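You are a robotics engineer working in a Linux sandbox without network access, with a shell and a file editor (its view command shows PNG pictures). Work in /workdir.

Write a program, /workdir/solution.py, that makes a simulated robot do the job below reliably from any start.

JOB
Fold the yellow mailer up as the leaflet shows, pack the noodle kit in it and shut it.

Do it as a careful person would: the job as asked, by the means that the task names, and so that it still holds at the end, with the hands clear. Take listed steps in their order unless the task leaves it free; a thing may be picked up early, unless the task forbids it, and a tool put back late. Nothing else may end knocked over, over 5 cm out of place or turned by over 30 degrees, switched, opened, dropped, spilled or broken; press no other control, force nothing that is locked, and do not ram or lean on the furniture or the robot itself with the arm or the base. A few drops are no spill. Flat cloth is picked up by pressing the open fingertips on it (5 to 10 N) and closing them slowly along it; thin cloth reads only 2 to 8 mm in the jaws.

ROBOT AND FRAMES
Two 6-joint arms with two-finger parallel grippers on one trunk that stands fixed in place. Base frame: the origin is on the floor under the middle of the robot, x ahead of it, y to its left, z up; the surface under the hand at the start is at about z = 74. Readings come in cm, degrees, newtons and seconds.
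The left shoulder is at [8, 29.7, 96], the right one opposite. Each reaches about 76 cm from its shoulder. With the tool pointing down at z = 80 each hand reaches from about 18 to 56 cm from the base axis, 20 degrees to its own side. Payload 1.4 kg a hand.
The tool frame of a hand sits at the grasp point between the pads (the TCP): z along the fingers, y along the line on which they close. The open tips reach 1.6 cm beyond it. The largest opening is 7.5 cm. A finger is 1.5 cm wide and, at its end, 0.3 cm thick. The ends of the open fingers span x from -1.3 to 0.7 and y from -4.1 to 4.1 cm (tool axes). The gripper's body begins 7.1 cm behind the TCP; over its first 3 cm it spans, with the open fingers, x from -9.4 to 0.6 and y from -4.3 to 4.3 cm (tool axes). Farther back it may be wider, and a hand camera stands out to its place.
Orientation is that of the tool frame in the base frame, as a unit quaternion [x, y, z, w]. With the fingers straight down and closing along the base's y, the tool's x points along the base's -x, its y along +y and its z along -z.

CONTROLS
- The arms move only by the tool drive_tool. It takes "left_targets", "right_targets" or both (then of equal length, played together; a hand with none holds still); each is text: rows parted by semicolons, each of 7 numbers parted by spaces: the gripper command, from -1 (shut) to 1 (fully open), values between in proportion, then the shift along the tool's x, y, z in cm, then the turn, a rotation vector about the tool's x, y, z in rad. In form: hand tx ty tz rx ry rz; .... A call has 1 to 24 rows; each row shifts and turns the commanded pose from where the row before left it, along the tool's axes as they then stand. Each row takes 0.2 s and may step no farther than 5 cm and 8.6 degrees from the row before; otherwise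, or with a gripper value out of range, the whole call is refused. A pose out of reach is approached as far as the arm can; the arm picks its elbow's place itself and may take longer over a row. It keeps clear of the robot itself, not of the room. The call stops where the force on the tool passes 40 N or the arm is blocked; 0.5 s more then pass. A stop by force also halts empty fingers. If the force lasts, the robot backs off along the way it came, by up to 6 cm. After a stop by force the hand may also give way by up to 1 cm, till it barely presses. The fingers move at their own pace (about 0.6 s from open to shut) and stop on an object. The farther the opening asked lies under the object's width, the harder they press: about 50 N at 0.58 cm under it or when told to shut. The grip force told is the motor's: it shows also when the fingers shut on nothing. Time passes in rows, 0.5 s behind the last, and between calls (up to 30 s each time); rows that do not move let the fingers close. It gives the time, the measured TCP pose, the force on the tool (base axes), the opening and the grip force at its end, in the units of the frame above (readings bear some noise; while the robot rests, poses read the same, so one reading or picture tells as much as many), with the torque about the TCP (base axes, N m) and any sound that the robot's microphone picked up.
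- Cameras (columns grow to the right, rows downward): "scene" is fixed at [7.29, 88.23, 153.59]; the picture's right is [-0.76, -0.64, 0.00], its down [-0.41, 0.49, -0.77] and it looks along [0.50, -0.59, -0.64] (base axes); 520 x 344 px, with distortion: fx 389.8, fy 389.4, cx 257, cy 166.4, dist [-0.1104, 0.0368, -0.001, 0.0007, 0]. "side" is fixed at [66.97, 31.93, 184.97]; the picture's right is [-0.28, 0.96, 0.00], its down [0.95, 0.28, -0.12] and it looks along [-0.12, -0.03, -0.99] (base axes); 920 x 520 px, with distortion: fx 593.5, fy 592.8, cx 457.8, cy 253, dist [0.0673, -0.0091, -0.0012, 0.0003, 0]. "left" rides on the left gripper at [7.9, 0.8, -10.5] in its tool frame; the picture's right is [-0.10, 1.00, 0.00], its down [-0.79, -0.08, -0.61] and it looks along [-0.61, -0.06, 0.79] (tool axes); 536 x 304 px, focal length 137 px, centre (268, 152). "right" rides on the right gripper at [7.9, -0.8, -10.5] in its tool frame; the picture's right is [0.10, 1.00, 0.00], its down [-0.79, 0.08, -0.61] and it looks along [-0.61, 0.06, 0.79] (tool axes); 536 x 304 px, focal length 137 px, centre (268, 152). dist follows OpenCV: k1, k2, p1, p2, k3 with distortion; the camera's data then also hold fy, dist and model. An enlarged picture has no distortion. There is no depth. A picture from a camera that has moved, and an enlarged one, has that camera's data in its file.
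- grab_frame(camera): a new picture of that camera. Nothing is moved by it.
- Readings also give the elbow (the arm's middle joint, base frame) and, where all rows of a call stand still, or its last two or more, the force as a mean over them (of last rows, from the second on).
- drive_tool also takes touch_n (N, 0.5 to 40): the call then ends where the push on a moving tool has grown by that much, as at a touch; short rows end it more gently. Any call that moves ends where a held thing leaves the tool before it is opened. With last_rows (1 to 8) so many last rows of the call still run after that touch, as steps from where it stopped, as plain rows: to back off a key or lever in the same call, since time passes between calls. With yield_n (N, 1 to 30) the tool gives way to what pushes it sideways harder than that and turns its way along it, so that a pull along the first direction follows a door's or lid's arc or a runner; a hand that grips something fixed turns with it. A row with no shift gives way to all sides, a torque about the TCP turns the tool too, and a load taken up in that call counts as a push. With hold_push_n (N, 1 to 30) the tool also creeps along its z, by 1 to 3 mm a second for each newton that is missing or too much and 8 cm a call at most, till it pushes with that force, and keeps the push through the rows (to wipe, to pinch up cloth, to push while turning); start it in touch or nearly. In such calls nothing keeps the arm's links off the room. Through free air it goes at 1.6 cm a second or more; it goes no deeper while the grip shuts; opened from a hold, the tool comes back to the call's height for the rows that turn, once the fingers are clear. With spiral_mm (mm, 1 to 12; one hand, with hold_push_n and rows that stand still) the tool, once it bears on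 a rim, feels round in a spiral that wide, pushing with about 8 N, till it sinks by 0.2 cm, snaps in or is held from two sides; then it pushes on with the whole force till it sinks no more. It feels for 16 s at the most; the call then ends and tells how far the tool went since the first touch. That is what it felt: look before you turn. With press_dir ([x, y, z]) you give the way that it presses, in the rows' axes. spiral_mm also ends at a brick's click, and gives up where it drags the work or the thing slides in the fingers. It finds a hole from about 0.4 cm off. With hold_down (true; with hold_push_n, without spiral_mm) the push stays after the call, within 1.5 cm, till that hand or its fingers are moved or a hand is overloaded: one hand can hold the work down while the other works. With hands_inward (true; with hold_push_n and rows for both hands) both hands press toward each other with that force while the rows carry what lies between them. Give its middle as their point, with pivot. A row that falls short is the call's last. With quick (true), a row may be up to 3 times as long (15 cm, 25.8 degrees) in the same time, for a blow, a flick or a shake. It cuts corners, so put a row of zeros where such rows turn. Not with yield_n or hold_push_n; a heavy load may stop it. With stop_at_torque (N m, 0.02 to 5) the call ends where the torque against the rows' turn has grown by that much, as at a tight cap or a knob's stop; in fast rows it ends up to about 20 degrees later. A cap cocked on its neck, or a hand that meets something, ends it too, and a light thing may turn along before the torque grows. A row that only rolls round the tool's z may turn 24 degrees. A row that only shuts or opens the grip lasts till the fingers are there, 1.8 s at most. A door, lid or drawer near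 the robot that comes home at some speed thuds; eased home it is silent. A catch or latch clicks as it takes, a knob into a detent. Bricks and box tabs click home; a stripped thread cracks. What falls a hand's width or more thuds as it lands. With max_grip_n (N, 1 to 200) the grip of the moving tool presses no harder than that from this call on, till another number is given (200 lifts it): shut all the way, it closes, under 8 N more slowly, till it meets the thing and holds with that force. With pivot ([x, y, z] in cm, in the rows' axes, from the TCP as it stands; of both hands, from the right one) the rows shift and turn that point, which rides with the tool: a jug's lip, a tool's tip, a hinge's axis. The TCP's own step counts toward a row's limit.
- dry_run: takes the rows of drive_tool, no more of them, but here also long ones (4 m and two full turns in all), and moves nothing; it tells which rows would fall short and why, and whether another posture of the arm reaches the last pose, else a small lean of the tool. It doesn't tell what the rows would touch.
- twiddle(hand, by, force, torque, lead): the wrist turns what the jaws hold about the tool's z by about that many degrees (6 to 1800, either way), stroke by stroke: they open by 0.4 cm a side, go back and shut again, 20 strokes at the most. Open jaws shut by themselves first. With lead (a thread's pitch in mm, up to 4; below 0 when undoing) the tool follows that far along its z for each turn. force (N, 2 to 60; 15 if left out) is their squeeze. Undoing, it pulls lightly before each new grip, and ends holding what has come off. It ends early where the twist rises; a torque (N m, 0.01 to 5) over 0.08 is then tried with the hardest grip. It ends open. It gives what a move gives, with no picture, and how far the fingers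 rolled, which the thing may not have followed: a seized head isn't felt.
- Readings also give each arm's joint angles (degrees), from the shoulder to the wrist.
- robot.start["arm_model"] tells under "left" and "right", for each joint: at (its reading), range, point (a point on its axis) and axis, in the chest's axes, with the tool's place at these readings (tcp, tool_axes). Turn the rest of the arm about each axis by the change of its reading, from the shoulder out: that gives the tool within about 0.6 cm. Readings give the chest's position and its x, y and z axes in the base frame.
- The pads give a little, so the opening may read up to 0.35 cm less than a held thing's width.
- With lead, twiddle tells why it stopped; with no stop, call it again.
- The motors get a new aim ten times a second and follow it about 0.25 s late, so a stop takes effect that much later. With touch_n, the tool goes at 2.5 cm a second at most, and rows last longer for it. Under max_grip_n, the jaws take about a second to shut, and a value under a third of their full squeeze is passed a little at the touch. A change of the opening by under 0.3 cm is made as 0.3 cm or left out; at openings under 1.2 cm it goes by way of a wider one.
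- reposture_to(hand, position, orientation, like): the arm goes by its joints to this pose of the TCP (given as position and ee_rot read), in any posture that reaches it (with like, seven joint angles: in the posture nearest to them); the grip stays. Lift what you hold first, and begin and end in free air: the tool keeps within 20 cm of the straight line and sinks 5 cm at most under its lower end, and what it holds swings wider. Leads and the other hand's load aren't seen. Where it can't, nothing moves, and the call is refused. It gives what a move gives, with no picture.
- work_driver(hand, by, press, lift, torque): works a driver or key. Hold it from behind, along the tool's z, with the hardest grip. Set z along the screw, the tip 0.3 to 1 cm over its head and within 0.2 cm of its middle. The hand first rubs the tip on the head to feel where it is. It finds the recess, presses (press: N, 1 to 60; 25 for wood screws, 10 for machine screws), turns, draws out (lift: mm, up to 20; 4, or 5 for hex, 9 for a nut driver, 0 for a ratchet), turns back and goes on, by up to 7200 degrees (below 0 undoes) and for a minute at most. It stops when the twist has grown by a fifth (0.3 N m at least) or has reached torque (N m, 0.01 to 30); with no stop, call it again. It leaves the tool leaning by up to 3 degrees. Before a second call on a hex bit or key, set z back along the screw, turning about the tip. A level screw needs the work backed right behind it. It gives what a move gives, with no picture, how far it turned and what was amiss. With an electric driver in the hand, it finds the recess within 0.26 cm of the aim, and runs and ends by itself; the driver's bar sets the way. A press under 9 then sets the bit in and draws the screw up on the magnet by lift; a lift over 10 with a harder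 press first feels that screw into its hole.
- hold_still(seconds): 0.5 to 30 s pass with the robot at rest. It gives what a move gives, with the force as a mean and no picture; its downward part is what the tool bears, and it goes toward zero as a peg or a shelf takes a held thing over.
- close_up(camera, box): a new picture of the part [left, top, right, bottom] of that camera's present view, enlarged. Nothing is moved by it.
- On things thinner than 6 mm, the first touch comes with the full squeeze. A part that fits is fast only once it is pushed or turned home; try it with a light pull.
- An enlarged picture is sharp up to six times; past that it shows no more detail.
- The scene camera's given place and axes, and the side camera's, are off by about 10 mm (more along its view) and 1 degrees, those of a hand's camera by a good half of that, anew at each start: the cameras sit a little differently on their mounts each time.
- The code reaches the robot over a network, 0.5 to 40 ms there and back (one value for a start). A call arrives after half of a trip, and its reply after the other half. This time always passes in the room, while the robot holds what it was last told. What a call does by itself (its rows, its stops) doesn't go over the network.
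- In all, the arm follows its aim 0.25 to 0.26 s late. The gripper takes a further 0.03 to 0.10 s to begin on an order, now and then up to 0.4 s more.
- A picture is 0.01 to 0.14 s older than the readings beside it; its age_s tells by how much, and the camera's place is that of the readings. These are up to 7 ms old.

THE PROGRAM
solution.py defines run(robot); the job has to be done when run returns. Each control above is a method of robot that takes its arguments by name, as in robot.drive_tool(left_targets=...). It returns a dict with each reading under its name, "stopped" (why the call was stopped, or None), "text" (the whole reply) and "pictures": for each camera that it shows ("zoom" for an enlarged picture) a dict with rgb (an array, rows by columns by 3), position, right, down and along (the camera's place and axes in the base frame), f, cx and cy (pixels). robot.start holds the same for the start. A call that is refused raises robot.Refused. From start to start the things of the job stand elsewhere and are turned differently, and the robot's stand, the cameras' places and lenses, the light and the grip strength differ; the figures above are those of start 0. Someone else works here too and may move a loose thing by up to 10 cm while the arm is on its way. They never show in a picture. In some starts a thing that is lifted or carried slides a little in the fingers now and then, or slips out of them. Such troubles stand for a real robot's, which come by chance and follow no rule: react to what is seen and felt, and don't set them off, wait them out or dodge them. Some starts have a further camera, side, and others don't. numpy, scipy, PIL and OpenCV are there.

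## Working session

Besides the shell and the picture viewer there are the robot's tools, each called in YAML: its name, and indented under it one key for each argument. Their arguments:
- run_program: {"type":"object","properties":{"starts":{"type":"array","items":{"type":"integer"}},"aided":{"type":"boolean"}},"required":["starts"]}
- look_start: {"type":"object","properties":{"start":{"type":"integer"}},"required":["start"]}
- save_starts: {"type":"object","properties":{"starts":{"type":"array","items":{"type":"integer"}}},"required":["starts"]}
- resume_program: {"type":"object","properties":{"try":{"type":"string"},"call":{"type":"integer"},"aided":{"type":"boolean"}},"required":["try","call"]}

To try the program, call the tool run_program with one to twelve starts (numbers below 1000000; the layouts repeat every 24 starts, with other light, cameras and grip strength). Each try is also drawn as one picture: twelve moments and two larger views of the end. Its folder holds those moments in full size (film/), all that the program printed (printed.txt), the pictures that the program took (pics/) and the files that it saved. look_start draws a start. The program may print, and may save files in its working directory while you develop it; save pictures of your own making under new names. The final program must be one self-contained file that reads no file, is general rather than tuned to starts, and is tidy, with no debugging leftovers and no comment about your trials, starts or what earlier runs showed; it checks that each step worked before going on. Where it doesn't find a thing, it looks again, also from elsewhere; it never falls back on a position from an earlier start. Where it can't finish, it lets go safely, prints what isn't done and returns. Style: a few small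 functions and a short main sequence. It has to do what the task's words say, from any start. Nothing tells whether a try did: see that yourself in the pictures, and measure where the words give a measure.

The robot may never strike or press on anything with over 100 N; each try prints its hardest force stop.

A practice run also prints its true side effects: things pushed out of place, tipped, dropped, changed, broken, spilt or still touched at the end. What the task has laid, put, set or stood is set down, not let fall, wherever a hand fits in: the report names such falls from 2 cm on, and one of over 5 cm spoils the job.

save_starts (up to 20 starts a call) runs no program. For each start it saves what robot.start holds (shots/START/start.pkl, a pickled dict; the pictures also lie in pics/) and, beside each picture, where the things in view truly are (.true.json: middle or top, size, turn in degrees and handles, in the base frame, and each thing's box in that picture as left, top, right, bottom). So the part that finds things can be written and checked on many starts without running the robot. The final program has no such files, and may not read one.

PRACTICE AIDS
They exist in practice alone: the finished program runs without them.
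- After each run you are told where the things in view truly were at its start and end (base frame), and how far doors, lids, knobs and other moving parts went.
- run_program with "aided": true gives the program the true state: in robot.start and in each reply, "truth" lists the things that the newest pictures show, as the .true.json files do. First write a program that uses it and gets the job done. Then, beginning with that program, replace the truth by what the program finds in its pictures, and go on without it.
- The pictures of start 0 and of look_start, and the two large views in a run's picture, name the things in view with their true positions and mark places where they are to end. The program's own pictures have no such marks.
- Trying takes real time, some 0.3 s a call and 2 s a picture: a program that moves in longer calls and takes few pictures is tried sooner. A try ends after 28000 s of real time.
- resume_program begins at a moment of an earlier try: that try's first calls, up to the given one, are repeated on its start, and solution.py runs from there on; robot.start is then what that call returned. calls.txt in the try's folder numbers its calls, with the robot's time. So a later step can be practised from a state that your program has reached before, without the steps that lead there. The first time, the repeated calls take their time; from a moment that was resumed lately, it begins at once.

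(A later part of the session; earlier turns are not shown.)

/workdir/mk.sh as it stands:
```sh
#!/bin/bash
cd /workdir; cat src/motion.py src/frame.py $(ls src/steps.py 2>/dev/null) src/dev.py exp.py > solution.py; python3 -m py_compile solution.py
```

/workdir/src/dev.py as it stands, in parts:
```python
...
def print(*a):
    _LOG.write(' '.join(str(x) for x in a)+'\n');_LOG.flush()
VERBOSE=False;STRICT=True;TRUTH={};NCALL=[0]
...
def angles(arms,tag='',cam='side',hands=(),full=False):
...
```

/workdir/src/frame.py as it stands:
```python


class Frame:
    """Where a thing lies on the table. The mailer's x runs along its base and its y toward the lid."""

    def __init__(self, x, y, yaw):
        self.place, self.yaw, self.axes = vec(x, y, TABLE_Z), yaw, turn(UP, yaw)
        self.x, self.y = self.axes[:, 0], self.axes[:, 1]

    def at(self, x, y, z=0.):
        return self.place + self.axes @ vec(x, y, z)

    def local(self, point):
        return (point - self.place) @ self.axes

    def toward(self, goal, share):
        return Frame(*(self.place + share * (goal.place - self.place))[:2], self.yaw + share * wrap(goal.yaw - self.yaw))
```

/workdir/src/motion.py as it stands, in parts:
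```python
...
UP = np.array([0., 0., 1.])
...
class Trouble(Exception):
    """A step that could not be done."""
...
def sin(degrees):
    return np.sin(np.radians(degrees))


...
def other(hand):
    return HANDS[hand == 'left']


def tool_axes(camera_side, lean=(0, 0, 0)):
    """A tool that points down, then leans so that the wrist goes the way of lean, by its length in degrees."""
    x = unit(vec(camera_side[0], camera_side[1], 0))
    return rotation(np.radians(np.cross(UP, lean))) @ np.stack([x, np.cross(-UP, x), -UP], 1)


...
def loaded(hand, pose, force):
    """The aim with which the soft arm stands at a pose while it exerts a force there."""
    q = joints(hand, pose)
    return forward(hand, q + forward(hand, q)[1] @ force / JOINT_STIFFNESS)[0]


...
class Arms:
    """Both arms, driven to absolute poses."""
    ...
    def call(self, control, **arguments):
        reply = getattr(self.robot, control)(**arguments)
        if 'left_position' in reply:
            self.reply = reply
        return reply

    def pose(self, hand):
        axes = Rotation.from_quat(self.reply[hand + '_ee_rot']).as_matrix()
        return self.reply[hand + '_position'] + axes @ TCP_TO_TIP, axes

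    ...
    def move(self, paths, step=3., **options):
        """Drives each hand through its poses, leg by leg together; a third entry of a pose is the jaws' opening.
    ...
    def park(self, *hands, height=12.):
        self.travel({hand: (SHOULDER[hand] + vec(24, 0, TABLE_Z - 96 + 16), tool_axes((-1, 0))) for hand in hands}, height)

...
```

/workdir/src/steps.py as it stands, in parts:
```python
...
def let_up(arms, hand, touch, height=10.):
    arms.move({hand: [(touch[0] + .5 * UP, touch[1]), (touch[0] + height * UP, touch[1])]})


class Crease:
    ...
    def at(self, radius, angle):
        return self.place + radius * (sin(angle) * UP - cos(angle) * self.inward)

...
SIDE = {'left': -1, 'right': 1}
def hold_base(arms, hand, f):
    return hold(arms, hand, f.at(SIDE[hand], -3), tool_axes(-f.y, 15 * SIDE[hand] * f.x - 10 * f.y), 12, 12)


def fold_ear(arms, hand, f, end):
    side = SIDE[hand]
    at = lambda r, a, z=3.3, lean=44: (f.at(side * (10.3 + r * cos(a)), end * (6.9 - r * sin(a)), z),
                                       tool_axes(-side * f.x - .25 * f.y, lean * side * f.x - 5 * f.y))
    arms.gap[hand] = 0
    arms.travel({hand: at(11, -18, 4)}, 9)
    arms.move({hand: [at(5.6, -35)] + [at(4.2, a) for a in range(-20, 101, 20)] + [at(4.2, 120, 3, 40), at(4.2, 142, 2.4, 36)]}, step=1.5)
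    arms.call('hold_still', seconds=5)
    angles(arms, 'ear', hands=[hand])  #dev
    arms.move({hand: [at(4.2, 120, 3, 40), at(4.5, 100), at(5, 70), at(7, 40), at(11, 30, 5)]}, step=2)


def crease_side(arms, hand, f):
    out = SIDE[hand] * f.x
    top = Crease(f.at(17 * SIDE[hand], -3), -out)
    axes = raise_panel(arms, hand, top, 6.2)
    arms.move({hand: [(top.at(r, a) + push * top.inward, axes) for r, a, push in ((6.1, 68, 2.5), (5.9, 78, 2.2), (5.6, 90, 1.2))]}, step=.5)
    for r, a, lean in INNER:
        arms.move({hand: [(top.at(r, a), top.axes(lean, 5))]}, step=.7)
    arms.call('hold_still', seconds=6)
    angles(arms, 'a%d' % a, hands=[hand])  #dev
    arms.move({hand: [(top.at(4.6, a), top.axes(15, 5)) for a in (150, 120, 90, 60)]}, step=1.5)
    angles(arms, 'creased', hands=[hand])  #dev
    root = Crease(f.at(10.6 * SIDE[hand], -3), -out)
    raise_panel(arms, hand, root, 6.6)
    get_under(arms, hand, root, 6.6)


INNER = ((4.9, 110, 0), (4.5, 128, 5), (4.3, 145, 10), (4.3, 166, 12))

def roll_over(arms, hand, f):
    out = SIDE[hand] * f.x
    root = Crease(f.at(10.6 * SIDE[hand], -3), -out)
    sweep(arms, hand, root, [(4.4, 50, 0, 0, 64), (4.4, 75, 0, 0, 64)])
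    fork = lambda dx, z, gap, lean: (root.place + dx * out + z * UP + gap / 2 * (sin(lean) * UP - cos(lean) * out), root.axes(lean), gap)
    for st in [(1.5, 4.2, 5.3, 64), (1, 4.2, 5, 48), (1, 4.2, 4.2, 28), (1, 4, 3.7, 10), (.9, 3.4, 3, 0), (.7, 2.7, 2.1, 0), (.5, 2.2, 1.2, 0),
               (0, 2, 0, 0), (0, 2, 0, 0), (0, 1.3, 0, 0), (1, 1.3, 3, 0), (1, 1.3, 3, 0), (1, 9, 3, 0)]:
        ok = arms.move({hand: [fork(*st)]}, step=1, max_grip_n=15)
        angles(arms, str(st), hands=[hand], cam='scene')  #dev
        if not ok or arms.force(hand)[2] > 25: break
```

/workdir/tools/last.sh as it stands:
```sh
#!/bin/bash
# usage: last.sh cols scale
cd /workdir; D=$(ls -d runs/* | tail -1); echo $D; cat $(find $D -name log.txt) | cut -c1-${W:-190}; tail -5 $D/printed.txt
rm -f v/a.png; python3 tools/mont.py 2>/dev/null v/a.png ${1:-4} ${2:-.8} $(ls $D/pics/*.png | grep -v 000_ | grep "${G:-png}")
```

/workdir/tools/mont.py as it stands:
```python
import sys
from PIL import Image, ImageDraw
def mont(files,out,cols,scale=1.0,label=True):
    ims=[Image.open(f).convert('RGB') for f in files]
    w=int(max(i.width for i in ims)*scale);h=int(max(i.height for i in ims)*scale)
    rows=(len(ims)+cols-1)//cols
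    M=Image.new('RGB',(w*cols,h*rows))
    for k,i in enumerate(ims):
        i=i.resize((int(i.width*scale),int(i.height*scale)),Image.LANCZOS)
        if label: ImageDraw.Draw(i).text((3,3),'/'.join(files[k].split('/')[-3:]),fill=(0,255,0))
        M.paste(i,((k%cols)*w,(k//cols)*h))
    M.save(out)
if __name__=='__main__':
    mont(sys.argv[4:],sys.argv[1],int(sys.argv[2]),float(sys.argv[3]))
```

resume_program:
  try: "runs/016_start10"
  call: 52
  aided: true

```text
start 10: the program crashed; ended at 307 s after 168 calls; force stops 1, the hardest at 40 N; side effects: kit is still touched; kit left side is still touched; kit left inner is still touched; kit flap is still touched; picture: runs/052_start10/film.png
truly, at the start (base frame, cm): yellow mailer middle [37.1, 2.7, 74.1], turned -106.0 degrees; noodle kit middle [67.0, -23.2, 75.9], turned 130.0 degrees; yellow mailer inside top [37.5, 2.6, 74.2], turned -106.0 degrees; yellow mailer right inner wall middle [31.6, -16.9, 74.1], turned to 0.0 degrees (shut 90.0, open 0.0); yellow mailer right wall top middle [32.5, -13.7, 74.1], turned to 0.0 degrees (shut 90.0, open 0.0); yellow mailer right back ear middle [42.7, -12.7, 74.1], turned to 0.0 degrees (shut 90.0, open 0.0); yellow mailer right outer wall middle [33.4, -10.5, 74.1], turned to 0.0 degrees (shut 90.0, open 0.0); yellow mailer left front ear middle [31.5, 18.1, 74.1], turned to -0.0 degrees (shut 90.0, open 0.0); yellow mailer front wall middle [27.8, 5.3, 74.1], turned to 0.0 degrees (shut 90.0, open 0.0); yellow mailer left outer wall middle [40.8, 15.9, 74.1], turned to 0.0 degrees (shut 90.0, open 0.0); yellow mailer left wall top middle [41.7, 19.1, 74.1], turned to 0.0 degrees (shut 90.0, open 0.0); yellow mailer right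 lid wing middle [52.6, -14.3, 74.1], turned to 0.0 degrees (shut 90.0, open 0.0); yellow mailer left inner wall middle [42.6, 22.3, 74.1], turned to 0.0 degrees (shut 90.0, open 0.0); yellow mailer right front ear middle [24.3, -7.5, 74.1], turned to -0.0 degrees (shut 90.0, open 0.0); yellow mailer left back ear middle [49.9, 12.9, 74.1], turned to 0.0 degrees (shut 90.0, open 0.0); yellow mailer back wall middle [46.4, 0.1, 74.1], turned to -0.0 degrees (shut 90.0, open 0.0)
truly, at the end (base frame, cm): yellow mailer middle [41.9, 3.2, 74.1], turned -91.0 degrees; noodle kit middle [67.0, -23.2, 75.9], turned 130.0 degrees; yellow mailer inside top [42.3, 3.2, 74.2], turned -91.0 degrees; yellow mailer left wall top middle [42.1, 13.3, 80.5], turned to 7.2 degrees (shut 90.0, open 0.0); yellow mailer left inner wall middle [42.1, 10.3, 80.0], turned to 92.9 degrees (shut 90.0, open 0.0); yellow mailer left front ear middle [37.7, 12.7, 77.5], turned to 108.2 degrees (shut 90.0, open 0.0); yellow mailer front wall middle [34.8, 3.3, 77.1], turned to 79.5 degrees (shut 90.0, open 0.0); yellow mailer left outer wall middle [42.1, 13.6, 77.2], turned to 93.6 degrees (shut 90.0, open 0.0); yellow mailer right front ear middle [37.4, -7.6, 77.5], turned to 80.2 degrees (shut 90.0, open 0.0); yellow mailer left back ear middle [46.7, 11.5, 77.2], turned to 130.9 degrees (shut 90.0, open 0.0); yellow mailer back wall middle [48.8, 3.1, 77.2], turned to 84.7 degrees (shut 90.0, open 0.0); yellow mailer right back ear middle [45.6, -7.4, 77.3], turned to 85.5 degrees (shut 90.0, open 0.0); yellow mailer right outer wall middle [41.7, -10.5, 74.1], turned to 0.0 degrees (shut 90.0, open 0.0); yellow mailer left lid wing middle [49.9, 15.2, 87.0], turned to -0.2 degrees (shut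 90.0, open 0.0); yellow mailer lid middle [49.6, 3.1, 86.7], turned to 0.6 degrees (shut 90.0, open 0.0); yellow mailer right wall top middle [41.6, -13.8, 74.1], turned to -0.0 degrees (shut 90.0, open 0.0)
truly, parts that move: yellow mailer right inner wall turns from 90 (shut) to 0 (open) degrees: 0 at the start, 0 to 0 on the way, -0 at the end; yellow mailer right wall top turns from 90 (shut) to 0 (open) degrees: 0 at the start, 0 to 0 on the way, -0 at the end; yellow mailer right back ear turns from 90 (shut) to 0 (open) degrees: 0 at the start, -11.1 to 147 on the way, 85.5 at the end; yellow mailer right outer wall turns from 90 (shut) to 0 (open) degrees: 0 at the start, 0 to 1 on the way, 0 at the end; yellow mailer left front ear turns from 90 (shut) to 0 (open) degrees: -0 at the start, -11.5 to 145.6 on the way, 108.2 at the end; yellow mailer front wall turns from 90 (shut) to 0 (open) degrees: 0 at the start, 0 to 143.7 on the way, 79.5 at the end; yellow mailer left outer wall turns from 90 (shut) to 0 (open) degrees: 0 at the start, -0.1 to 93.7 on the way, 93.6 at the end; yellow mailer left wall top turns from 90 (shut) to 0 (open) degrees: 0 at the start, 0 to 13 on the way, 7.2 at the end
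Traceback (most recent call last):
  File "solution.py", line 469, in run
    roll_over(arms,hand,f)
    ~~~~~~~~~^^^^^^^^^^^^^
  File "solution.py", line 409, in roll_over
    ok = arms.move({hand: [fork(*st)]}, step=1, max_grip_n=15)
  File "solution.py", line 452, in _dmove
    return _move(self,paths,*a,**k)
  File "solution.py", line 164, in move
    reply = self.call('drive_tool', **targets, **options)
  File "solution.py", line 425, in _dcall
    if STRICT and control=='drive_tool' and (r.get('stopped') or 'out of reach' in r['text']): angles(self,'STOP',hands=HANDS,full=True);_call(self,'grab_frame',camera='scene');raise Trouble('stop')
                                                                                                                                                                                 ^^^^^^^^^^^^^^^^^^^^^
<run_path>.Trouble: stop
```

```bash
cd /workdir; G=scene tools/last.sh 4 .6
```

```text
runs/052_start10
#1 start: M(39.8, 0.1, 74.1, -10.0, 0) 
#18 pried: L=5 TF=6  | l tip(-0.2 30.8 2.2) aim(-0.1 28.0 1.8) F(0 8 -1)
#36 over 148: BW=144 L=-4 LBE=-11 RBE=-11 TF=3  | l tip(0.3 3.4 2.7) aim(-0.0 2.9 2.3) F(-1 6 9)
#38 free: BW=82 L=3 RBE=-1  | l tip(0.2 22.5 9.0) aim(-0.0 22.5 8.8) F(-1 -1 1)
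#39 back: 
#47 handed over: LBE=-1  | l tip(-2.7 1.1 0.7) aim(-4.7 2.1 -0.7) F(-1 -1 18) | r tip(2.9 -3.4 6.8) aim(3.0 -3.1 6.7) F(-1 0 -0)
#58 pried: M(39.9, 0.2, 74.1, -9.0, 0) FW=17  | r tip(4.1 -11.6 1.8) aim(4.3 -9.6 1.9) F(1 -4 -2)
#60 raised: FW=58  | r tip(4.2 -8.8 5.3) aim(4.3 -6.9 5.1) F(0 -5 2)
#62 under: FW=26  | r tip(4.0 -10.8 1.6) aim(4.2 -10.9 1.3) F(0 -0 -0)
#73 over 148: M(40.0, 0.4, 74.1, -8.0, 0) FW=144 LFE=-12 RFE=-12  | r tip(4.4 -3.4 2.6) aim(4.3 -2.6 2.3) F(-1 -6 5)
#75 free: FW=85 LFE=-1 RFE=-1  | r tip(3.7 -15.6 7.7) aim(3.8 -15.8 7.6) F(0 0 -1)
#78 front: 
#81 sliding: M(42.0, 3.4, 74.3, -91.0, 1) BW=78  | l tip(-3.1 -7.5 3.7) aim(-3.5 -8.0 3.4) F(1 1 0) w0.12
#83 slid: M(42.0, 3.4, 74.1, -91.0, 0) 
#93 ear: FW=80 RFE=138  | r tip(7.1 -4.4 2.6) aim(7.0 -4.3 2.4) F(1 1 -1)
#98 ear: BW=76 RBE=147 RFE=80  | r tip(7.0 4.4 2.7) aim(7.0 4.3 2.4) F(1 -1 1)
#111 ear: LFE=146 RBE=86  | l tip(-7.1 -4.2 2.4) aim(-7.0 -4.3 2.4) F(0 2 -0)
#116 ear: L=1 LBE=146 LFE=85  | l tip(-6.9 4.3 2.7) aim(-7.0 4.3 2.4) F(-0 -1 1)
#119 ears: LBE=85 
#129 pried: LIW=11 LWT=10  | l tip(-22.4 -3.0 2.1) aim(-19.8 -2.9 1.8) F(-8 1 1)
#131 raised: LIW=49 LWT=8  | l tip(-20.1 -3.0 5.2) aim(-17.7 -2.9 5.1) F(-7 0 7)
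#138 a166: LIW=156 LWT=13  | l tip(-13.1 -2.9 1.2) aim(-13.0 -2.9 0.9) F(1 -0 2)
#140 creased: LIW=92 LWT=2  | l tip(-19.5 -2.8 3.9) aim(-19.5 -2.9 3.8) F(-0 1 -1)
#150 pried: BW=74 LIW=110 LOW=20 LWT=4  | l tip(-16.1 -3.1 2.0) aim(-13.9 -2.9 1.8) F(-6 0 1)
#152 raised: LIW=94 LOW=59 LWT=0  | l tip(-13.3 -3.1 5.5) aim(-11.2 -2.9 5.4) F(-6 1 7)
#154 under: LOW=26  | l tip(-15.0 -2.9 1.3) aim(-15.0 -2.9 1.3) F(-1 0 -0)
#155 creased: M(41.9, 3.2, 74.1, -91.0, 0) BW=74 FW=79 LBE=85 LFE=85 LIW=93 LOW=26 RBE=86 RFE=80 
#159 (1.5, 4.2, 5.3, 64): LOW=66  | l tip(-11.1 -2.9 6.5) aim(-10.9 -3.0 6.6) F(-0 0 -1) w5.33
#161 (1, 4.2, 5, 48): LBE=92 LIW=98 LOW=74  | l tip(-9.8 -2.7 6.3) aim(-9.9 -3.0 6.1) F(-0 0 0) w5.03
#163 (1, 4.2, 4.2, 28): BW=78 LBE=116 LFE=89 LIW=100 LOW=88  | l tip(-8.7 -2.4 6.2) aim(-9.7 -3.0 5.2) F(1 1 5) w4.35
#165 (1, 4, 3.7, 10): BW=84 LBE=131 LFE=108 LIW=92 LOW=94 LWT=8  | l tip(-7.6 -2.5 5.9) aim(-9.8 -3.0 4.3) F(-4 -1 23) w4.00
  !#166 stopped in row 2 (left hand): the force on the tool passed its limit at 40 N (the readings are from after the stop); the commanded pose is now the measured one
#167 STOP: M(41.9, 3.2, 74.1, -91.0, 0) BW=85 FW=80 LBE=131 LFE=108 LIW=93 LOW=94 LWT=7 RBE=86 RFE=80  | l tip(-7.3 -2.6 6.2) aim(-9.8 -3.0 4.3) F(-3 0 20) w3.86 | r tip(1.0 -3.2 0.7) aim(2.
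    reply = self.call('drive_tool', **targets, **options)
  File "solution.py", line 425, in _dcall
    if STRICT and control=='drive_tool' and (r.get('stopped') or 'out of reach' in r['text']): angles(self,'STOP',hands=HANDS,full=True);_call(self,'grab_frame',camera='scene');raise Trouble('stop')
                                                                                                                                                                                 ^^^^^^^^^^^^^^^^^^^^^
<run_path>.Trouble: stop
```

```bash
cd /workdir; python3 - <<'E'
s=open('src/steps.py').read()
s=s.replace("""[at(4.2, 120, 3, 40), at(4.2, 142, 2.4, 36)]}, step=1.5)
    arms.call('hold_still', seconds=5)
""","""[at(4.2, 130, 3, 40)]}, step=1.5)
    arms.call('hold_still', seconds=1)
""").replace("arms.move({hand: [at(4.2, 120, 3, 40), at(4.5, 100), at(5, 70), at(7, 40), at(11, 30, 5)]}, step=2)","arms.move({hand: [at(4.5, 100), at(5, 70), at(7, 40), at(11, 30, 5)]}, step=2)")
a=s.index("    for st in [(1.5");b=s.index("        ok = arms.move")
s=s[:a]+"    for st in FORK:\n"+s[b:]
s+='''

FORK = [(1.5, 4.2, 5.3, 64), (.65, 4.4, 5.3, 50), (.6, 4.3, 4.9, 42), (.6, 4, 4, 30), (.55, 3.8, 3.2, 20), (.5, 3.5, 2.3, 12), (.4, 3.3, 1.5, 6),
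        (.2, 3, 0, 0), (.1, 2.4, 0, 0), (.1, 1.8, 0, 0), (1, 1.8, 2.5, 0), (1, 9, 2.5, 0)]
'''
open('src/steps.py','w').write(s)
s=open('src/dev.py').read()
s=s.replace("raise Trouble('stop')","quit_now()")
s+='''
def quit_now():
    raise Trouble('stop')
def run(robot):
    try: main(robot)
    except Trouble as e: print('TROUBLE',e)
'''
open('src/dev.py','w').write(s)
E
cat > exp.py <<'E'
def main(robot):
    global VERBOSE
    arms=Arms(robot);f=angles(arms,'start')
    arms.park('left')
    for hand in ('right','left'):
        touch=hold_base(arms,other(hand),f)
        for end in (-1,1): fold_ear(arms,hand,f,end)
        if hand=='left': break
        arms.park(hand)
        let_up(arms,other(hand),touch);arms.park(other(hand))
    arms.park(hand);f=angles(arms,'ears')
    crease_side(arms,hand,f);f=angles(arms,'creased',full=True)
    roll_over(arms,hand,f)
    angles(arms,'end');arms.call('grab_frame',camera='scene')
E
./mk.sh
```

```text
(no output)
```

resume_program:
  try: "runs/052_start10"
  call: 135
  aided: true

```text
start 10: the program ran to its end; ended at 290 s after 89 calls; force stops 0; side effects: kit is still touched; kit left side is still touched; kit left inner is still touched; picture: runs/053_start10/film.png
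truly, at the start (base frame, cm): yellow mailer middle [37.1, 2.7, 74.1], turned -106.0 degrees; noodle kit middle [67.0, -23.2, 75.9], turned 130.0 degrees; yellow mailer inside top [37.5, 2.6, 74.2], turned -106.0 degrees; yellow mailer right inner wall middle [31.6, -16.9, 74.1], turned to 0.0 degrees (shut 90.0, open 0.0); yellow mailer right wall top middle [32.5, -13.7, 74.1], turned to 0.0 degrees (shut 90.0, open 0.0); yellow mailer right back ear middle [42.7, -12.7, 74.1], turned to 0.0 degrees (shut 90.0, open 0.0); yellow mailer right outer wall middle [33.4, -10.5, 74.1], turned to 0.0 degrees (shut 90.0, open 0.0); yellow mailer left front ear middle [31.5, 18.1, 74.1], turned to -0.0 degrees (shut 90.0, open 0.0); yellow mailer front wall middle [27.8, 5.3, 74.1], turned to 0.0 degrees (shut 90.0, open 0.0); yellow mailer left outer wall middle [40.8, 15.9, 74.1], turned to 0.0 degrees (shut 90.0, open 0.0); yellow mailer left wall top middle [41.7, 19.1, 74.1], turned to 0.0 degrees (shut 90.0, open 0.0); yellow mailer right lid wing middle [52.6, -14.3, 74.1], turned to 0.0 degrees (shut 90.0, open 0.0); yellow mailer left inner wall middle [42.6, 22.3, 74.1], turned to 0.0 degrees (shut 90.0, open 0.0); yellow mailer right front ear middle [24.3, -7.5, 74.1], turned to -0.0 degrees (shut 90.0, open 0.0); yellow mailer left back ear middle [49.9, 12.9, 74.1], turned to 0.0 degrees (shut 90.0, open 0.0); yellow mailer back wall middle [46.4, 0.1, 74.1], turned to -0.0 degrees (shut 90.0, open 0.0)
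truly, at the end (base frame, cm): yellow mailer middle [41.9, 3.5, 74.1], turned -91.0 degrees; noodle kit middle [67.0, -23.2, 75.9], turned 130.0 degrees; yellow mailer inside top [42.3, 3.5, 74.2], turned -91.0 degrees; yellow mailer left wall top middle [42.1, 13.3, 80.5], turned to 8.3 degrees (shut 90.0, open 0.0); yellow mailer left inner wall middle [42.1, 10.2, 80.2], turned to 85.0 degrees (shut 90.0, open 0.0); yellow mailer left front ear middle [37.4, 12.4, 77.5], turned to 120.6 degrees (shut 90.0, open 0.0); yellow mailer left outer wall middle [42.1, 13.7, 77.2], turned to 96.7 degrees (shut 90.0, open 0.0); yellow mailer front wall middle [34.7, 3.6, 77.1], turned to 78.4 degrees (shut 90.0, open 0.0); yellow mailer left back ear middle [46.9, 11.9, 77.4], turned to 127.5 degrees (shut 90.0, open 0.0); yellow mailer right front ear middle [37.2, -7.9, 77.5], turned to 67.6 degrees (shut 90.0, open 0.0); yellow mailer back wall middle [49.1, 3.3, 77.2], turned to 79.2 degrees (shut 90.0, open 0.0); yellow mailer right outer wall middle [41.7, -10.2, 74.1], turned to 0.2 degrees (shut 90.0, open 0.0); yellow mailer right back ear middle [46.1, -7.9, 77.5], turned to 71.2 degrees (shut 90.0, open 0.0); yellow mailer left lid wing middle [51.1, 15.4, 86.8], turned to -1.2 degrees (shut 90.0, open 0.0); yellow mailer right wall top middle [41.6, -13.6, 74.1], turned to -0.0 degrees (shut 90.0, open 0.0); yellow mailer lid middle [50.7, 3.3, 86.6], turned to 1.6 degrees (shut 90.0, open 0.0)
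truly, parts that move: yellow mailer right inner wall turns from 90 (shut) to 0 (open) degrees: 0 at the start, 0 to 0 on the way, -0 at the end; yellow mailer right wall top turns from 90 (shut) to 0 (open) degrees: 0 at the start, 0 to 0 on the way, -0 at the end; yellow mailer right back ear turns from 90 (shut) to 0 (open) degrees: 0 at the start, -11.1 to 133 on the way, 71.2 at the end; yellow mailer right outer wall turns from 90 (shut) to 0 (open) degrees: 0 at the start, 0 to 1 on the way, 0.2 at the end; yellow mailer left front ear turns from 90 (shut) to 0 (open) degrees: -0 at the start, -11.5 to 131.6 on the way, 120.6 at the end; yellow mailer front wall turns from 90 (shut) to 0 (open) degrees: 0 at the start, 0 to 143.7 on the way, 78.4 at the end; yellow mailer left outer wall turns from 90 (shut) to 0 (open) degrees: 0 at the start, -0.1 to 96.7 on the way, 96.7 at the end; yellow mailer left wall top turns from 90 (shut) to 0 (open) degrees: 0 at the start, 0 to 12.2 on the way, 8.3 at the end
```

```bash
cd /workdir; G=scene tools/last.sh 4 .6
```

```text
runs/053_start10
#1 start: M(42.0, 3.4, 74.1, -91.0, 0) BW=78 FW=85 L=2 TF=3 
#11 ear: FW=81 RFE=126  | r tip(7.8 -3.9 2.6) aim(7.6 -3.7 3.0) F(1 0 -0)
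#16 ear: BW=76 RBE=133 RFE=68  | r tip(7.6 3.6 2.7) aim(7.6 3.7 3.0) F(-0 -1 1)
#28 ear: LFE=132 RBE=71  | l tip(-7.7 -3.3 3.2) aim(-7.6 -3.7 3.0) F(-1 1 -1)
#33 ear: LBE=136 LFE=71  | l tip(-7.7 3.9 3.1) aim(-7.6 3.7 3.0) F(-1 -1 0)
#36 ears: LBE=73 
#47 pried: LIW=11 LWT=10  | l tip(-22.4 -2.8 2.2) aim(-19.7 -3.0 1.8) F(-7 -0 1)
#49 raised: LIW=50 LWT=8  | l tip(-19.9 -2.7 5.3) aim(-17.7 -3.0 5.1) F(-6 0 7)
#56 a166: LBE=81 LFE=81 LIW=156 LWT=12  | l tip(-13.1 -2.8 1.2) aim(-12.9 -3.0 0.8) F(1 0 3)
#58 creased: LBE=73 LFE=71 LIW=92 LWT=2  | l tip(-19.5 -2.6 4.0) aim(-19.4 -3.0 3.8) F(0 0 -0)
  !#64  the left forearm leant on something, up to 5 N
  !#65  the left forearm leant on something, up to 6 N
  !#66  the left forearm leant on something, up to 14 N
#68 pried: BW=72 LIW=110 LOW=21 LWT=4  | l tip(-16.0 -1.5 2.2) aim(-13.7 -2.9 1.9) F(-7 4 0)
#70 raised: FW=75 LBE=78 LFE=80 LIW=94 LOW=60 LWT=0  | l tip(-13.2 -1.4 5.7) aim(-11.2 -2.9 5.5) F(-7 3 7)
#72 under: LBE=73 LFE=71 LOW=26  | l tip(-15.0 -2.6 1.5) aim(-14.8 -2.9 1.4) F(-1 0 -2)
#73 creased: M(41.9, 3.5, 74.1, -91.0, 0) BW=72 FW=75 L=2 LBE=73 LFE=71 LIW=93 LOW=26 RBE=71 RFE=68 
#77 (1.5, 4.2, 5.3, 64): LBE=80 LFE=81 LIW=90 LOW=65  | l tip(-11.1 -2.7 6.6) aim(-10.9 -3.0 6.6) F(-0 1 -1) w5.31
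#79 (0.65, 4.4, 5.3, 50): LBE=86 LFE=85 LIW=93 LOW=75  | l tip(-9.7 -2.6 6.5) aim(-9.5 -3.0 6.4) F(-0 1 -1) w5.32
#81 (0.6, 4.3, 4.9, 42): LBE=98 LFE=92 LOW=82  | l tip(-9.1 -2.4 6.5) aim(-9.4 -3.0 5.9) F(-0 1 2) w4.84
#83 (0.6, 4, 4, 30): BW=75 LBE=114 LFE=107 LIW=95 LOW=91  | l tip(-8.3 -2.3 6.3) aim(-9.5 -3.0 5.0) F(0 2 7) w4.51
#85 (0.55, 3.8, 3.2, 20): BW=78 FW=78 LBE=126 LFE=119 LIW=92 LOW=96  | l tip(-7.7 -2.3 6.0) aim(-9.6 -3.0 4.3) F(1 0 13) w4.36
#87 (0.5, 3.5, 2.3, 12): LBE=128 LFE=121 LIW=85 LWT=8  | l tip(-7.4 -2.4 5.7) aim(-10.0 -3.0 3.7) F(-4 -2 27) w4.17
#88 end: 
```

```bash
cd /workdir; python3 - <<'E'
s=open('src/steps.py').read()
a=s.index("FORK = ")
s=s[:a]+'''FORK = [(1.5, 4.4, 5.3, 64), (.3, 4.8, 5.8, 58), (-.8, 4.8, 5.8, 55), (-.8, 4.6, 4.6, 42), (-.7, 4.2, 3.7, 28), (-.6, 3.8, 2.8, 16), (-.5, 3.4, 1.8, 8),
        (-.3, 3, 0, 0), (-.1, 2.4, 0, 0), (0, 1.8, 0, 0), (1, 1.8, 2.5, 0), (1, 9, 2.5, 0)]


def wall_grip(hand, f, lean, lift=0., gap=0.):
    """The pose in which a hand pinches the front wall, which then leans inward by so many degrees."""
    out = SIDE[hand] * f.x
    return f.at(5 * SIDE[hand], -6.6 + 3.2 * sin(lean), 3.2 + lift), tool_axes(out, 12 * out + lean * f.y), gap


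def brace(arms, hand, f, lean, force):
    arms.move({hand: [loaded(hand, wall_grip(hand, f, lean)[:2], -force * UP)]}, step=1, max_grip_n=25)
'''
s=s.replace("""    arms.call('hold_still', seconds=6)
    angles(arms, 'a%d' % a""","""    angles(arms, 'a%d' % a""").replace("(4.3, 145, 10), (4.3, 166, 12))","(4.3, 145, 10), (4.3, 158, 12))")
s=s.replace("angles(arms, str(st), hands=[hand], cam='scene')","angles(arms, str(st), hands=[hand], cam='side')").replace("step=1, max_grip_n=15)","step=1, max_grip_n=25)")
open('src/steps.py','w').write(s)
E
cat > exp.py <<'E'
def main(robot):
    global VERBOSE
    arms=Arms(robot);f=angles(arms,'start',hands=['left'])
    tip=arms.pose('left')[0]
    global wall_grip
    w0=wall_grip
    d=tip-w0('left',f,-4)[0]-.2*UP
    wall_grip=lambda *a,**k:(w0(*a,**k)[0]+d,*w0(*a,**k)[1:])
    brace(arms,'left',f,-5,12);f=angles(arms,'braced',hands=['left'])
    hand='right'
    for end in (-1,1): fold_ear(arms,hand,f,end)
    f=angles(arms,'ears')
    crease_side(arms,hand,f)
    brace(arms,'left',f,7,12)
    f=angles(arms,'creased',full=True,hands=['left'])
    roll_over(arms,hand,f)
    angles(arms,'end');arms.call('grab_frame',camera='scene')
E
./mk.sh
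```

```text
(no output)
```

resume_program:
  try: "runs/052_start10"
  call: 133
  aided: true

```text
start 10: the program ran to its end; ended at 234 s after 62 calls; force stops 0; side effects: kit front is still touched; kit right side is still touched; kit right inner is still touched; picture: runs/054_start10/film.png
truly, at the start (base frame, cm): yellow mailer middle [37.1, 2.7, 74.1], turned -106.0 degrees; noodle kit middle [67.0, -23.2, 75.9], turned 130.0 degrees; yellow mailer inside top [37.5, 2.6, 74.2], turned -106.0 degrees; yellow mailer right inner wall middle [31.6, -16.9, 74.1], turned to 0.0 degrees (shut 90.0, open 0.0); yellow mailer right wall top middle [32.5, -13.7, 74.1], turned to 0.0 degrees (shut 90.0, open 0.0); yellow mailer right back ear middle [42.7, -12.7, 74.1], turned to 0.0 degrees (shut 90.0, open 0.0); yellow mailer right outer wall middle [33.4, -10.5, 74.1], turned to 0.0 degrees (shut 90.0, open 0.0); yellow mailer left front ear middle [31.5, 18.1, 74.1], turned to -0.0 degrees (shut 90.0, open 0.0); yellow mailer front wall middle [27.8, 5.3, 74.1], turned to 0.0 degrees (shut 90.0, open 0.0); yellow mailer left outer wall middle [40.8, 15.9, 74.1], turned to 0.0 degrees (shut 90.0, open 0.0); yellow mailer left wall top middle [41.7, 19.1, 74.1], turned to 0.0 degrees (shut 90.0, open 0.0); yellow mailer right lid wing middle [52.6, -14.3, 74.1], turned to 0.0 degrees (shut 90.0, open 0.0); yellow mailer left inner wall middle [42.6, 22.3, 74.1], turned to 0.0 degrees (shut 90.0, open 0.0); yellow mailer right front ear middle [24.3, -7.5, 74.1], turned to -0.0 degrees (shut 90.0, open 0.0); yellow mailer left back ear middle [49.9, 12.9, 74.1], turned to 0.0 degrees (shut 90.0, open 0.0); yellow mailer back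 wall middle [46.4, 0.1, 74.1], turned to -0.0 degrees (shut 90.0, open 0.0)
truly, at the end (base frame, cm): yellow mailer middle [42.1, 4.5, 74.1], turned -94.0 degrees; noodle kit middle [67.0, -23.2, 75.9], turned 130.0 degrees; yellow mailer inside top [42.5, 4.5, 74.2], turned -94.0 degrees; yellow mailer right wall top middle [41.4, -6.0, 80.5], turned to 8.1 degrees (shut 90.0, open 0.0); yellow mailer right inner wall middle [41.6, -2.9, 81.0], turned to 76.8 degrees (shut 90.0, open 0.0); yellow mailer right front ear middle [37.9, -5.6, 77.0], turned to 90.1 degrees (shut 90.0, open 0.0); yellow mailer front wall middle [35.6, 4.9, 77.2], turned to 91.6 degrees (shut 90.0, open 0.0); yellow mailer right outer wall middle [41.4, -6.0, 77.2], turned to 90.5 degrees (shut 90.0, open 0.0); yellow mailer right back ear middle [46.3, -5.5, 77.8], turned to 102.8 degrees (shut 90.0, open 0.0); yellow mailer left front ear middle [36.4, 18.2, 77.0], turned to -0.8 degrees (shut 90.0, open 0.0); yellow mailer left outer wall middle [42.9, 18.2, 74.1], turned to 0.1 degrees (shut 90.0, open 0.0); yellow mailer right lid wing middle [52.0, -8.3, 86.4], turned to -0.5 degrees (shut 90.0, open 0.0); yellow mailer left wall top middle [43.1, 21.5, 74.1], turned to 0.2 degrees (shut 90.0, open 0.0); yellow mailer back wall middle [49.7, 4.0, 77.0], turned to 70.6 degrees (shut 90.0, open 0.0); yellow mailer left back ear middle [50.5, 17.3, 76.9], turned to -0.6 degrees (shut 90.0, open 0.0); yellow mailer lid middle [52.6, 3.8, 86.2], turned to 2.4 degrees (shut 90.0, open 0.0)
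truly, parts that move: yellow mailer right inner wall turns from 90 (shut) to 0 (open) degrees: 0 at the start, 0 to 156.3 on the way, 76.8 at the end; yellow mailer right wall top turns from 90 (shut) to 0 (open) degrees: 0 at the start, 0 to 10.8 on the way, 8.1 at the end; yellow mailer right back ear turns from 90 (shut) to 0 (open) degrees: 0 at the start, -11.1 to 131.2 on the way, 102.8 at the end; yellow mailer right outer wall turns from 90 (shut) to 0 (open) degrees: 0 at the start, -0.2 to 90.5 on the way, 90.5 at the end; yellow mailer left front ear turns from 90 (shut) to 0 (open) degrees: -0 at the start, -11.5 to 0.1 on the way, -0.8 at the end; yellow mailer front wall turns from 90 (shut) to 0 (open) degrees: 0 at the start, 0 to 143.7 on the way, 91.6 at the end; yellow mailer left outer wall turns from 90 (shut) to 0 (open) degrees: 0 at the start, 0 to 0.1 on the way, 0.1 at the end; yellow mailer left wall top turns from 90 (shut) to 0 (open) degrees: 0 at the start, 0 to 0.4 on the way, 0.2 at the end
```

```bash
cd /workdir; G=scene tools/last.sh 4 .6
```

```text
runs/054_start10
#1 start: M(42.0, 3.4, 74.3, -91.0, 1) BW=78 FW=86 L=2  | l tip(-3.1 -7.5 3.7) aim(-3.1 -7.5 3.7) F(2 1 -0) w0.12
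#3 braced: M(41.5, 3.4, 74.1, -92.0, 0)  | l tip(-3.3 -7.5 3.2) aim(-3.7 -8.3 2.5) F(3 -0 14) w0.15
#7 ear: RFE=130  | r tip(7.7 -4.0 2.6) aim(7.6 -3.7 3.0) F(0 1 -0)
#12 ear: RBE=131 RFE=70  | r tip(7.7 3.4 2.7) aim(7.6 3.7 3.0) F(1 -2 1)
#14 ears: RBE=70 
#23 pried: RIW=8 RWT=8  | r tip(22.4 -3.7 1.5) aim(19.8 -3.0 1.8) F(6 0 1)
#25 raised: RIW=40 RWT=10  | r tip(20.5 -3.6 4.6) aim(17.8 -3.0 5.1) F(7 0 5)
#31 a158: RBE=81 RFE=82 RIW=156  | r tip(13.7 -3.5 1.0) aim(13.2 -3.0 1.5) F(1 0 2)
#33 creased: RBE=70 RFE=70 RIW=80 RWT=1  | r tip(19.6 -3.2 3.4) aim(19.5 -3.0 3.8) F(0 3 -1)
#42 pried: BW=75 RIW=102 ROW=15 RWT=4  | r tip(16.1 -3.8 1.3) aim(13.9 -3.0 1.8) F(5 -0 0)
#44 raised: M(41.6, 3.9, 74.1, -92.0, 0) BW=72 RBE=74 RFE=85 RIW=82 ROW=52 RWT=1  | r tip(13.7 -3.8 4.9) aim(11.5 -3.1 5.4) F(5 0 4)
#46 under: RBE=70 RFE=75 ROW=21  | r tip(15.2 -3.3 1.0) aim(15.2 -3.1 1.3) F(1 0 1)
#48 creased: M(42.0, 3.8, 74.1, -93.0, 0) BW=71 FW=88 RBE=70 RFE=75 RIW=80 ROW=15 RWT=5  | l tip(-3.4 -7.5 3.0) aim(-2.9 -7.6 2.6) F(-2 -3 10) w0.55
#52 (1.5, 4.4, 5.3, 64): M(42.1, 4.5, 74.1, -94.0, 0) BW=69 FW=92 RBE=80 RFE=90 RIW=84 ROW=67 RWT=2  | r tip(11.6 -2.9 6.2) aim(11.7 -2.9 6.8) F(1 1 -1) w5.29
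#54 (0.3, 4.8, 5.8, 58): RIW=86  | r tip(10.1 -3.1 6.8) aim(10.1 -2.9 7.3) F(0 0 -2) w5.91
#56 (-0.8, 4.8, 5.8, 55): RBE=86 RIW=82 ROW=81  | r tip(9.0 -3.0 6.6) aim(8.9 -2.9 7.2) F(1 -1 -1) w5.91
#58 (-0.8, 4.6, 4.6, 42): RBE=101 RIW=79 ROW=90 RWT=4  | r tip(8.4 -2.8 6.5) aim(8.8 -2.9 6.1) F(4 -0 6) w4.56
#60 (-0.7, 4.2, 3.7, 28): RIW=77 RWT=8  | r tip(8.0 -2.9 6.5) aim(9.0 -2.9 5.1) F(15 -2 26) w3.89
#61 end: 
```

```bash
cd /workdir; ls runs/054_start10/pics | grep png | tr '\n' ' '; python3 - <<'E'
from PIL import Image
import glob
fs=sorted(glob.glob('runs/054_start10/pics/*side.png'))
fs=[f for f in fs if '000_' not in f]
print(len(fs))
sel=[fs[i] for i in (4,5,8,9,10,11,14,17)]
W=Image.new('RGB',(4*400,2*400))
for i,f in enumerate(sel):
    W.paste(Image.open(f).crop((180,60,500,380)).resize((400,400),Image.LANCZOS).point(lambda v:min(255,int(255*(v/255)**.6))),(i%4*400,i//4*400))
W.save('v/b.png')
E
```

```text
159_side.png 160_side.png 162_side.png 167_side.png 173_side.png 175_side.png 185_side.png 188_side.png 194_side.png 196_side.png 206_side.png 208_side.png 211_side.png 213_side.png 217_side.png 219_side.png 221_side.png 223_side.png 225_side.png 226_side.png 227_scene.png 20
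```

View /workdir/v/b.png

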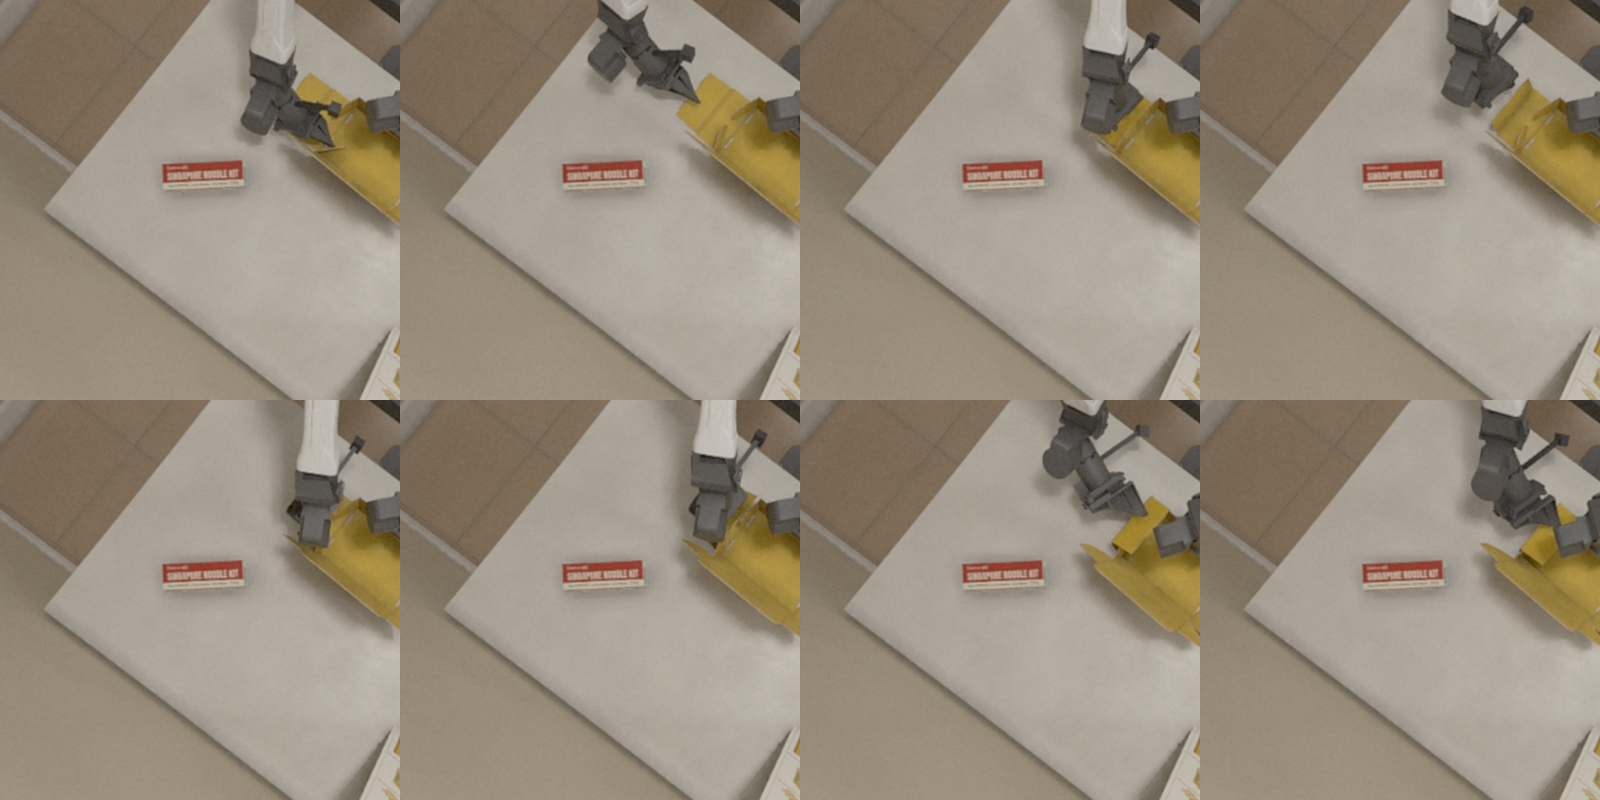

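```bash
cd /workdir; python3 - <<'E'
s=open('src/steps.py').read()
s=s.replace("""[at(4.2, 130, 3, 40)]}, step=1.5)
    arms.call('hold_still', seconds=1)
""","""[at(4.2, 120, 3, 40), at(4.2, 146, 2.4, 36)]}, step=1.5)
    arms.call('hold_still', seconds=6)
""").replace("arms.move({hand: [at(4.5, 100), at(5, 70), at(7, 40), at(11, 30, 5)]}, step=2)","arms.move({hand: [at(4.2, 120, 3, 40), at(4.5, 100), at(5, 70), at(7, 40), at(11, 30, 5)]}, step=2)")
a=s.index("FORK = ");b=s.index("def wall_grip")
s=s[:a]+'''FORK = [(1.5, 4.4, 5.3, 64), (0, 5, 5.8, 60), (-1.8, 4.8, 5.8, 58), (-1.6, 4.6, 5.4, 45), (-1.4, 4.4, 4.4, 36), (-1.2, 4.2, 3.6, 26), (-1, 3.8, 2.8, 16), (-.8, 3.4, 1.8, 8),
        (-.5, 3, 0, 0), (-.1, 2.4, 0, 0), (0, 1.8, 0, 0), (1, 1.8, 2.5, 0), (1, 9, 2.5, 0)]


'''+s[b:]
open('src/steps.py','w').write(s)
E
./mk.sh
```

```text
(no output)
```

resume_program:
  try: "runs/052_start10"
  call: 133
  aided: true

```text
start 10: the program ran to its end; ended at 245 s after 62 calls; force stops 0; side effects: kit front is still touched; kit right inner is still touched; picture: runs/055_start10/film.png
truly, at the start (base frame, cm): yellow mailer middle [37.1, 2.7, 74.1], turned -106.0 degrees; noodle kit middle [67.0, -23.2, 75.9], turned 130.0 degrees; yellow mailer inside top [37.5, 2.6, 74.2], turned -106.0 degrees; yellow mailer right inner wall middle [31.6, -16.9, 74.1], turned to 0.0 degrees (shut 90.0, open 0.0); yellow mailer right wall top middle [32.5, -13.7, 74.1], turned to 0.0 degrees (shut 90.0, open 0.0); yellow mailer right back ear middle [42.7, -12.7, 74.1], turned to 0.0 degrees (shut 90.0, open 0.0); yellow mailer right outer wall middle [33.4, -10.5, 74.1], turned to 0.0 degrees (shut 90.0, open 0.0); yellow mailer left front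 ear middle [31.5, 18.1, 74.1], turned to -0.0 degrees (shut 90.0, open 0.0); yellow mailer front wall middle [27.8, 5.3, 74.1], turned to 0.0 degrees (shut 90.0, open 0.0); yellow mailer left outer wall middle [40.8, 15.9, 74.1], turned to 0.0 degrees (shut 90.0, open 0.0); yellow mailer left wall top middle [41.7, 19.1, 74.1], turned to 0.0 degrees (shut 90.0, open 0.0); yellow mailer right lid wing middle [52.6, -14.3, 74.1], turned to 0.0 degrees (shut 90.0, open 0.0); yellow mailer left inner wall middle [42.6, 22.3, 74.1], turned to 0.0 degrees (shut 90.0, open 0.0); yellow mailer right front ear middle [24.3, -7.5, 74.1], turned to -0.0 degrees (shut 90.0, open 0.0); yellow mailer left back ear middle [49.9, 12.9, 74.1], turned to 0.0 degrees (shut 90.0, open 0.0); yellow mailer back wall middle [46.4, 0.1, 74.1], turned to -0.0 degrees (shut 90.0, open 0.0)
truly, at the end (base frame, cm): yellow mailer middle [41.9, 4.3, 74.1], turned -94.0 degrees; noodle kit middle [67.0, -23.2, 75.9], turned 130.0 degrees; yellow mailer inside top [42.3, 4.3, 74.2], turned -94.0 degrees; yellow mailer right wall top middle [41.3, -6.2, 80.6], turned to 3.6 degrees (shut 90.0, open 0.0); yellow mailer right inner wall middle [41.5, -3.2, 80.0], turned to 100.1 degrees (shut 90.0, open 0.0); yellow mailer right outer wall middle [41.3, -6.2, 77.2], turned to 90.3 degrees (shut 90.0, open 0.0); yellow mailer front wall middle [35.4, 4.7, 77.2], turned to 91.6 degrees (shut 90.0, open 0.0); yellow mailer right back ear middle [45.7, -6.3, 77.7], turned to 89.9 degrees (shut 90.0, open 0.0); yellow mailer left front ear middle [36.3, 18.0, 77.1], turned to -0.8 degrees (shut 90.0, open 0.0); yellow mailer left outer wall middle [42.8, 18.0, 74.1], turned to 0.1 degrees (shut 90.0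, open 0.0); yellow mailer right lid wing middle [50.7, -8.4, 86.7], turned to -0.8 degrees (shut 90.0, open 0.0); yellow mailer back wall middle [49.3, 3.8, 77.1], turned to 75.6 degrees (shut 90.0, open 0.0); yellow mailer left wall top middle [43.0, 21.3, 74.1], turned to 0.2 degrees (shut 90.0, open 0.0); yellow mailer left back ear middle [50.2, 17.1, 76.9], turned to -0.6 degrees (shut 90.0, open 0.0); yellow mailer lid middle [51.4, 3.7, 86.5], turned to 2.5 degrees (shut 90.0, open 0.0); yellow mailer left inner wall middle [43.3, 24.6, 74.1], turned to -0.1 degrees (shut 90.0, open 0.0)
truly, parts that move: yellow mailer right inner wall turns from 90 (shut) to 0 (open) degrees: 0 at the start, 0 to 156.4 on the way, 100.1 at the end; yellow mailer right wall top turns from 90 (shut) to 0 (open) degrees: 0 at the start, 0 to 11.3 on the way, 3.6 at the end; yellow mailer right back ear turns from 90 (shut) to 0 (open) degrees: 0 at the start, -0.7 to 148 on the way, 89.9 at the end; yellow mailer right outer wall turns from 90 (shut) to 0 (open) degrees: 0 at the start, -0.2 to 90.4 on the way, 90.3 at the end; yellow mailer left front ear turns from 90 (shut) to 0 (open) degrees: -0 at the start, -0.9 to -0 on the way, -0.8 at the end; yellow mailer front wall turns from 90 (shut) to 0 (open) degrees: 0 at the start, 0 to 91.7 on the way, 91.6 at the end; yellow mailer left outer wall turns from 90 (shut) to 0 (open) degrees: 0 at the start, 0 to 0.1 on the way, 0.1 at the end; yellow mailer left wall top turns from 90 (shut) to 0 (open) degrees: 0 at the start, 0 to 0.3 on the way, 0.2 at the end
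```

```bash
cd /workdir; G=scene tools/last.sh 4 .6
```

```text
runs/055_start10
#1 start: M(42.0, 3.4, 74.3, -91.0, 1) BW=78 FW=86 L=2  | l tip(-3.1 -7.5 3.7) aim(-3.1 -7.5 3.7) F(2 1 -0) w0.12
#3 braced: M(41.5, 3.4, 74.1, -92.0, 0)  | l tip(-3.3 -7.5 3.2) aim(-3.7 -8.3 2.5) F(3 -0 14) w0.15
#7 ear: RFE=147  | r tip(6.9 -4.9 2.1) aim(6.8 -4.6 2.4) F(-0 1 -1)
#12 ear: BW=76 RBE=148 RFE=86  | r tip(6.9 4.2 2.0) aim(6.8 4.6 2.4) F(0 -0 0)
#14 ears: RBE=87 
#24 pried: RIW=8 RWT=7  | r tip(22.4 -3.7 1.4) aim(19.8 -3.0 1.8) F(7 1 1)
#26 raised: M(41.5, 3.7, 74.1, -92.0, 0) RIW=38 RWT=11  | r tip(20.6 -3.7 4.6) aim(17.9 -3.0 5.0) F(6 1 6)
#32 a158: RIW=156  | r tip(13.7 -3.3 1.1) aim(13.3 -3.0 1.4) F(0 1 2)
#34 creased: RIW=80 RWT=1  | r tip(19.7 -3.1 3.5) aim(19.6 -3.0 3.8) F(0 1 -0)
#43 pried: BW=75 RIW=100 ROW=17 RWT=4  | r tip(16.1 -3.8 1.5) aim(14.0 -3.0 1.8) F(3 1 -0)
#45 raised: RIW=81 ROW=54 RWT=1  | r tip(13.5 -3.8 4.9) aim(11.2 -3.0 5.4) F(6 -1 6)
#47 under: ROW=22  | r tip(15.1 -3.1 1.2) aim(15.0 -3.0 1.3) F(1 1 2)
#49 creased: M(41.7, 3.7, 74.1, -93.0, 0) BW=75 FW=91 RBE=87 RFE=87 RIW=80 ROW=20  | l tip(-3.3 -7.3 3.0) aim(-3.1 -7.3 2.6) F(-0 -1 13) w0.39
#53 (1.5, 4.4, 5.3, 64): RFE=90 RIW=83 ROW=71  | r tip(11.1 -3.1 6.2) aim(11.0 -3.0 6.8) F(0 1 -1) w5.27
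#55 (0, 5, 5.8, 60): RIW=82 ROW=81  | r tip(9.3 -3.1 7.0) aim(9.2 -3.0 7.5) F(1 0 -2) w5.88
#57 (-1.8, 4.8, 5.8, 58): M(41.9, 4.2, 74.1, -93.0, 0) RBE=90 ROW=90  | r tip(8.3 -3.2 6.4) aim(7.8 -3.2 7.3) F(9 -2 5) w5.90
#59 (-1.6, 4.6, 5.4, 45): RIW=92 RWT=3  | r tip(7.9 -3.1 5.8) aim(7.7 -3.2 6.5) F(1 0 0) w5.41
  !#60 stopped in row 2 (right hand): the held thing left the tool; the commanded pose is now the measured one
#61 STOP: M(41.9, 4.3, 74.1, -94.0, 0) BW=76 FW=92 L=2 RBE=90 RFE=90 RIW=100 ROW=90 RWT=4  | l tip(-3.1 -7.2 3.1) aim(-2.3 -7.5 2.6) F(-2 -2 4) w0.34 | r tip(8.1 -2.9 5.7) aim(7.8 -3.0 6.5) 
TROUBLE stop
```

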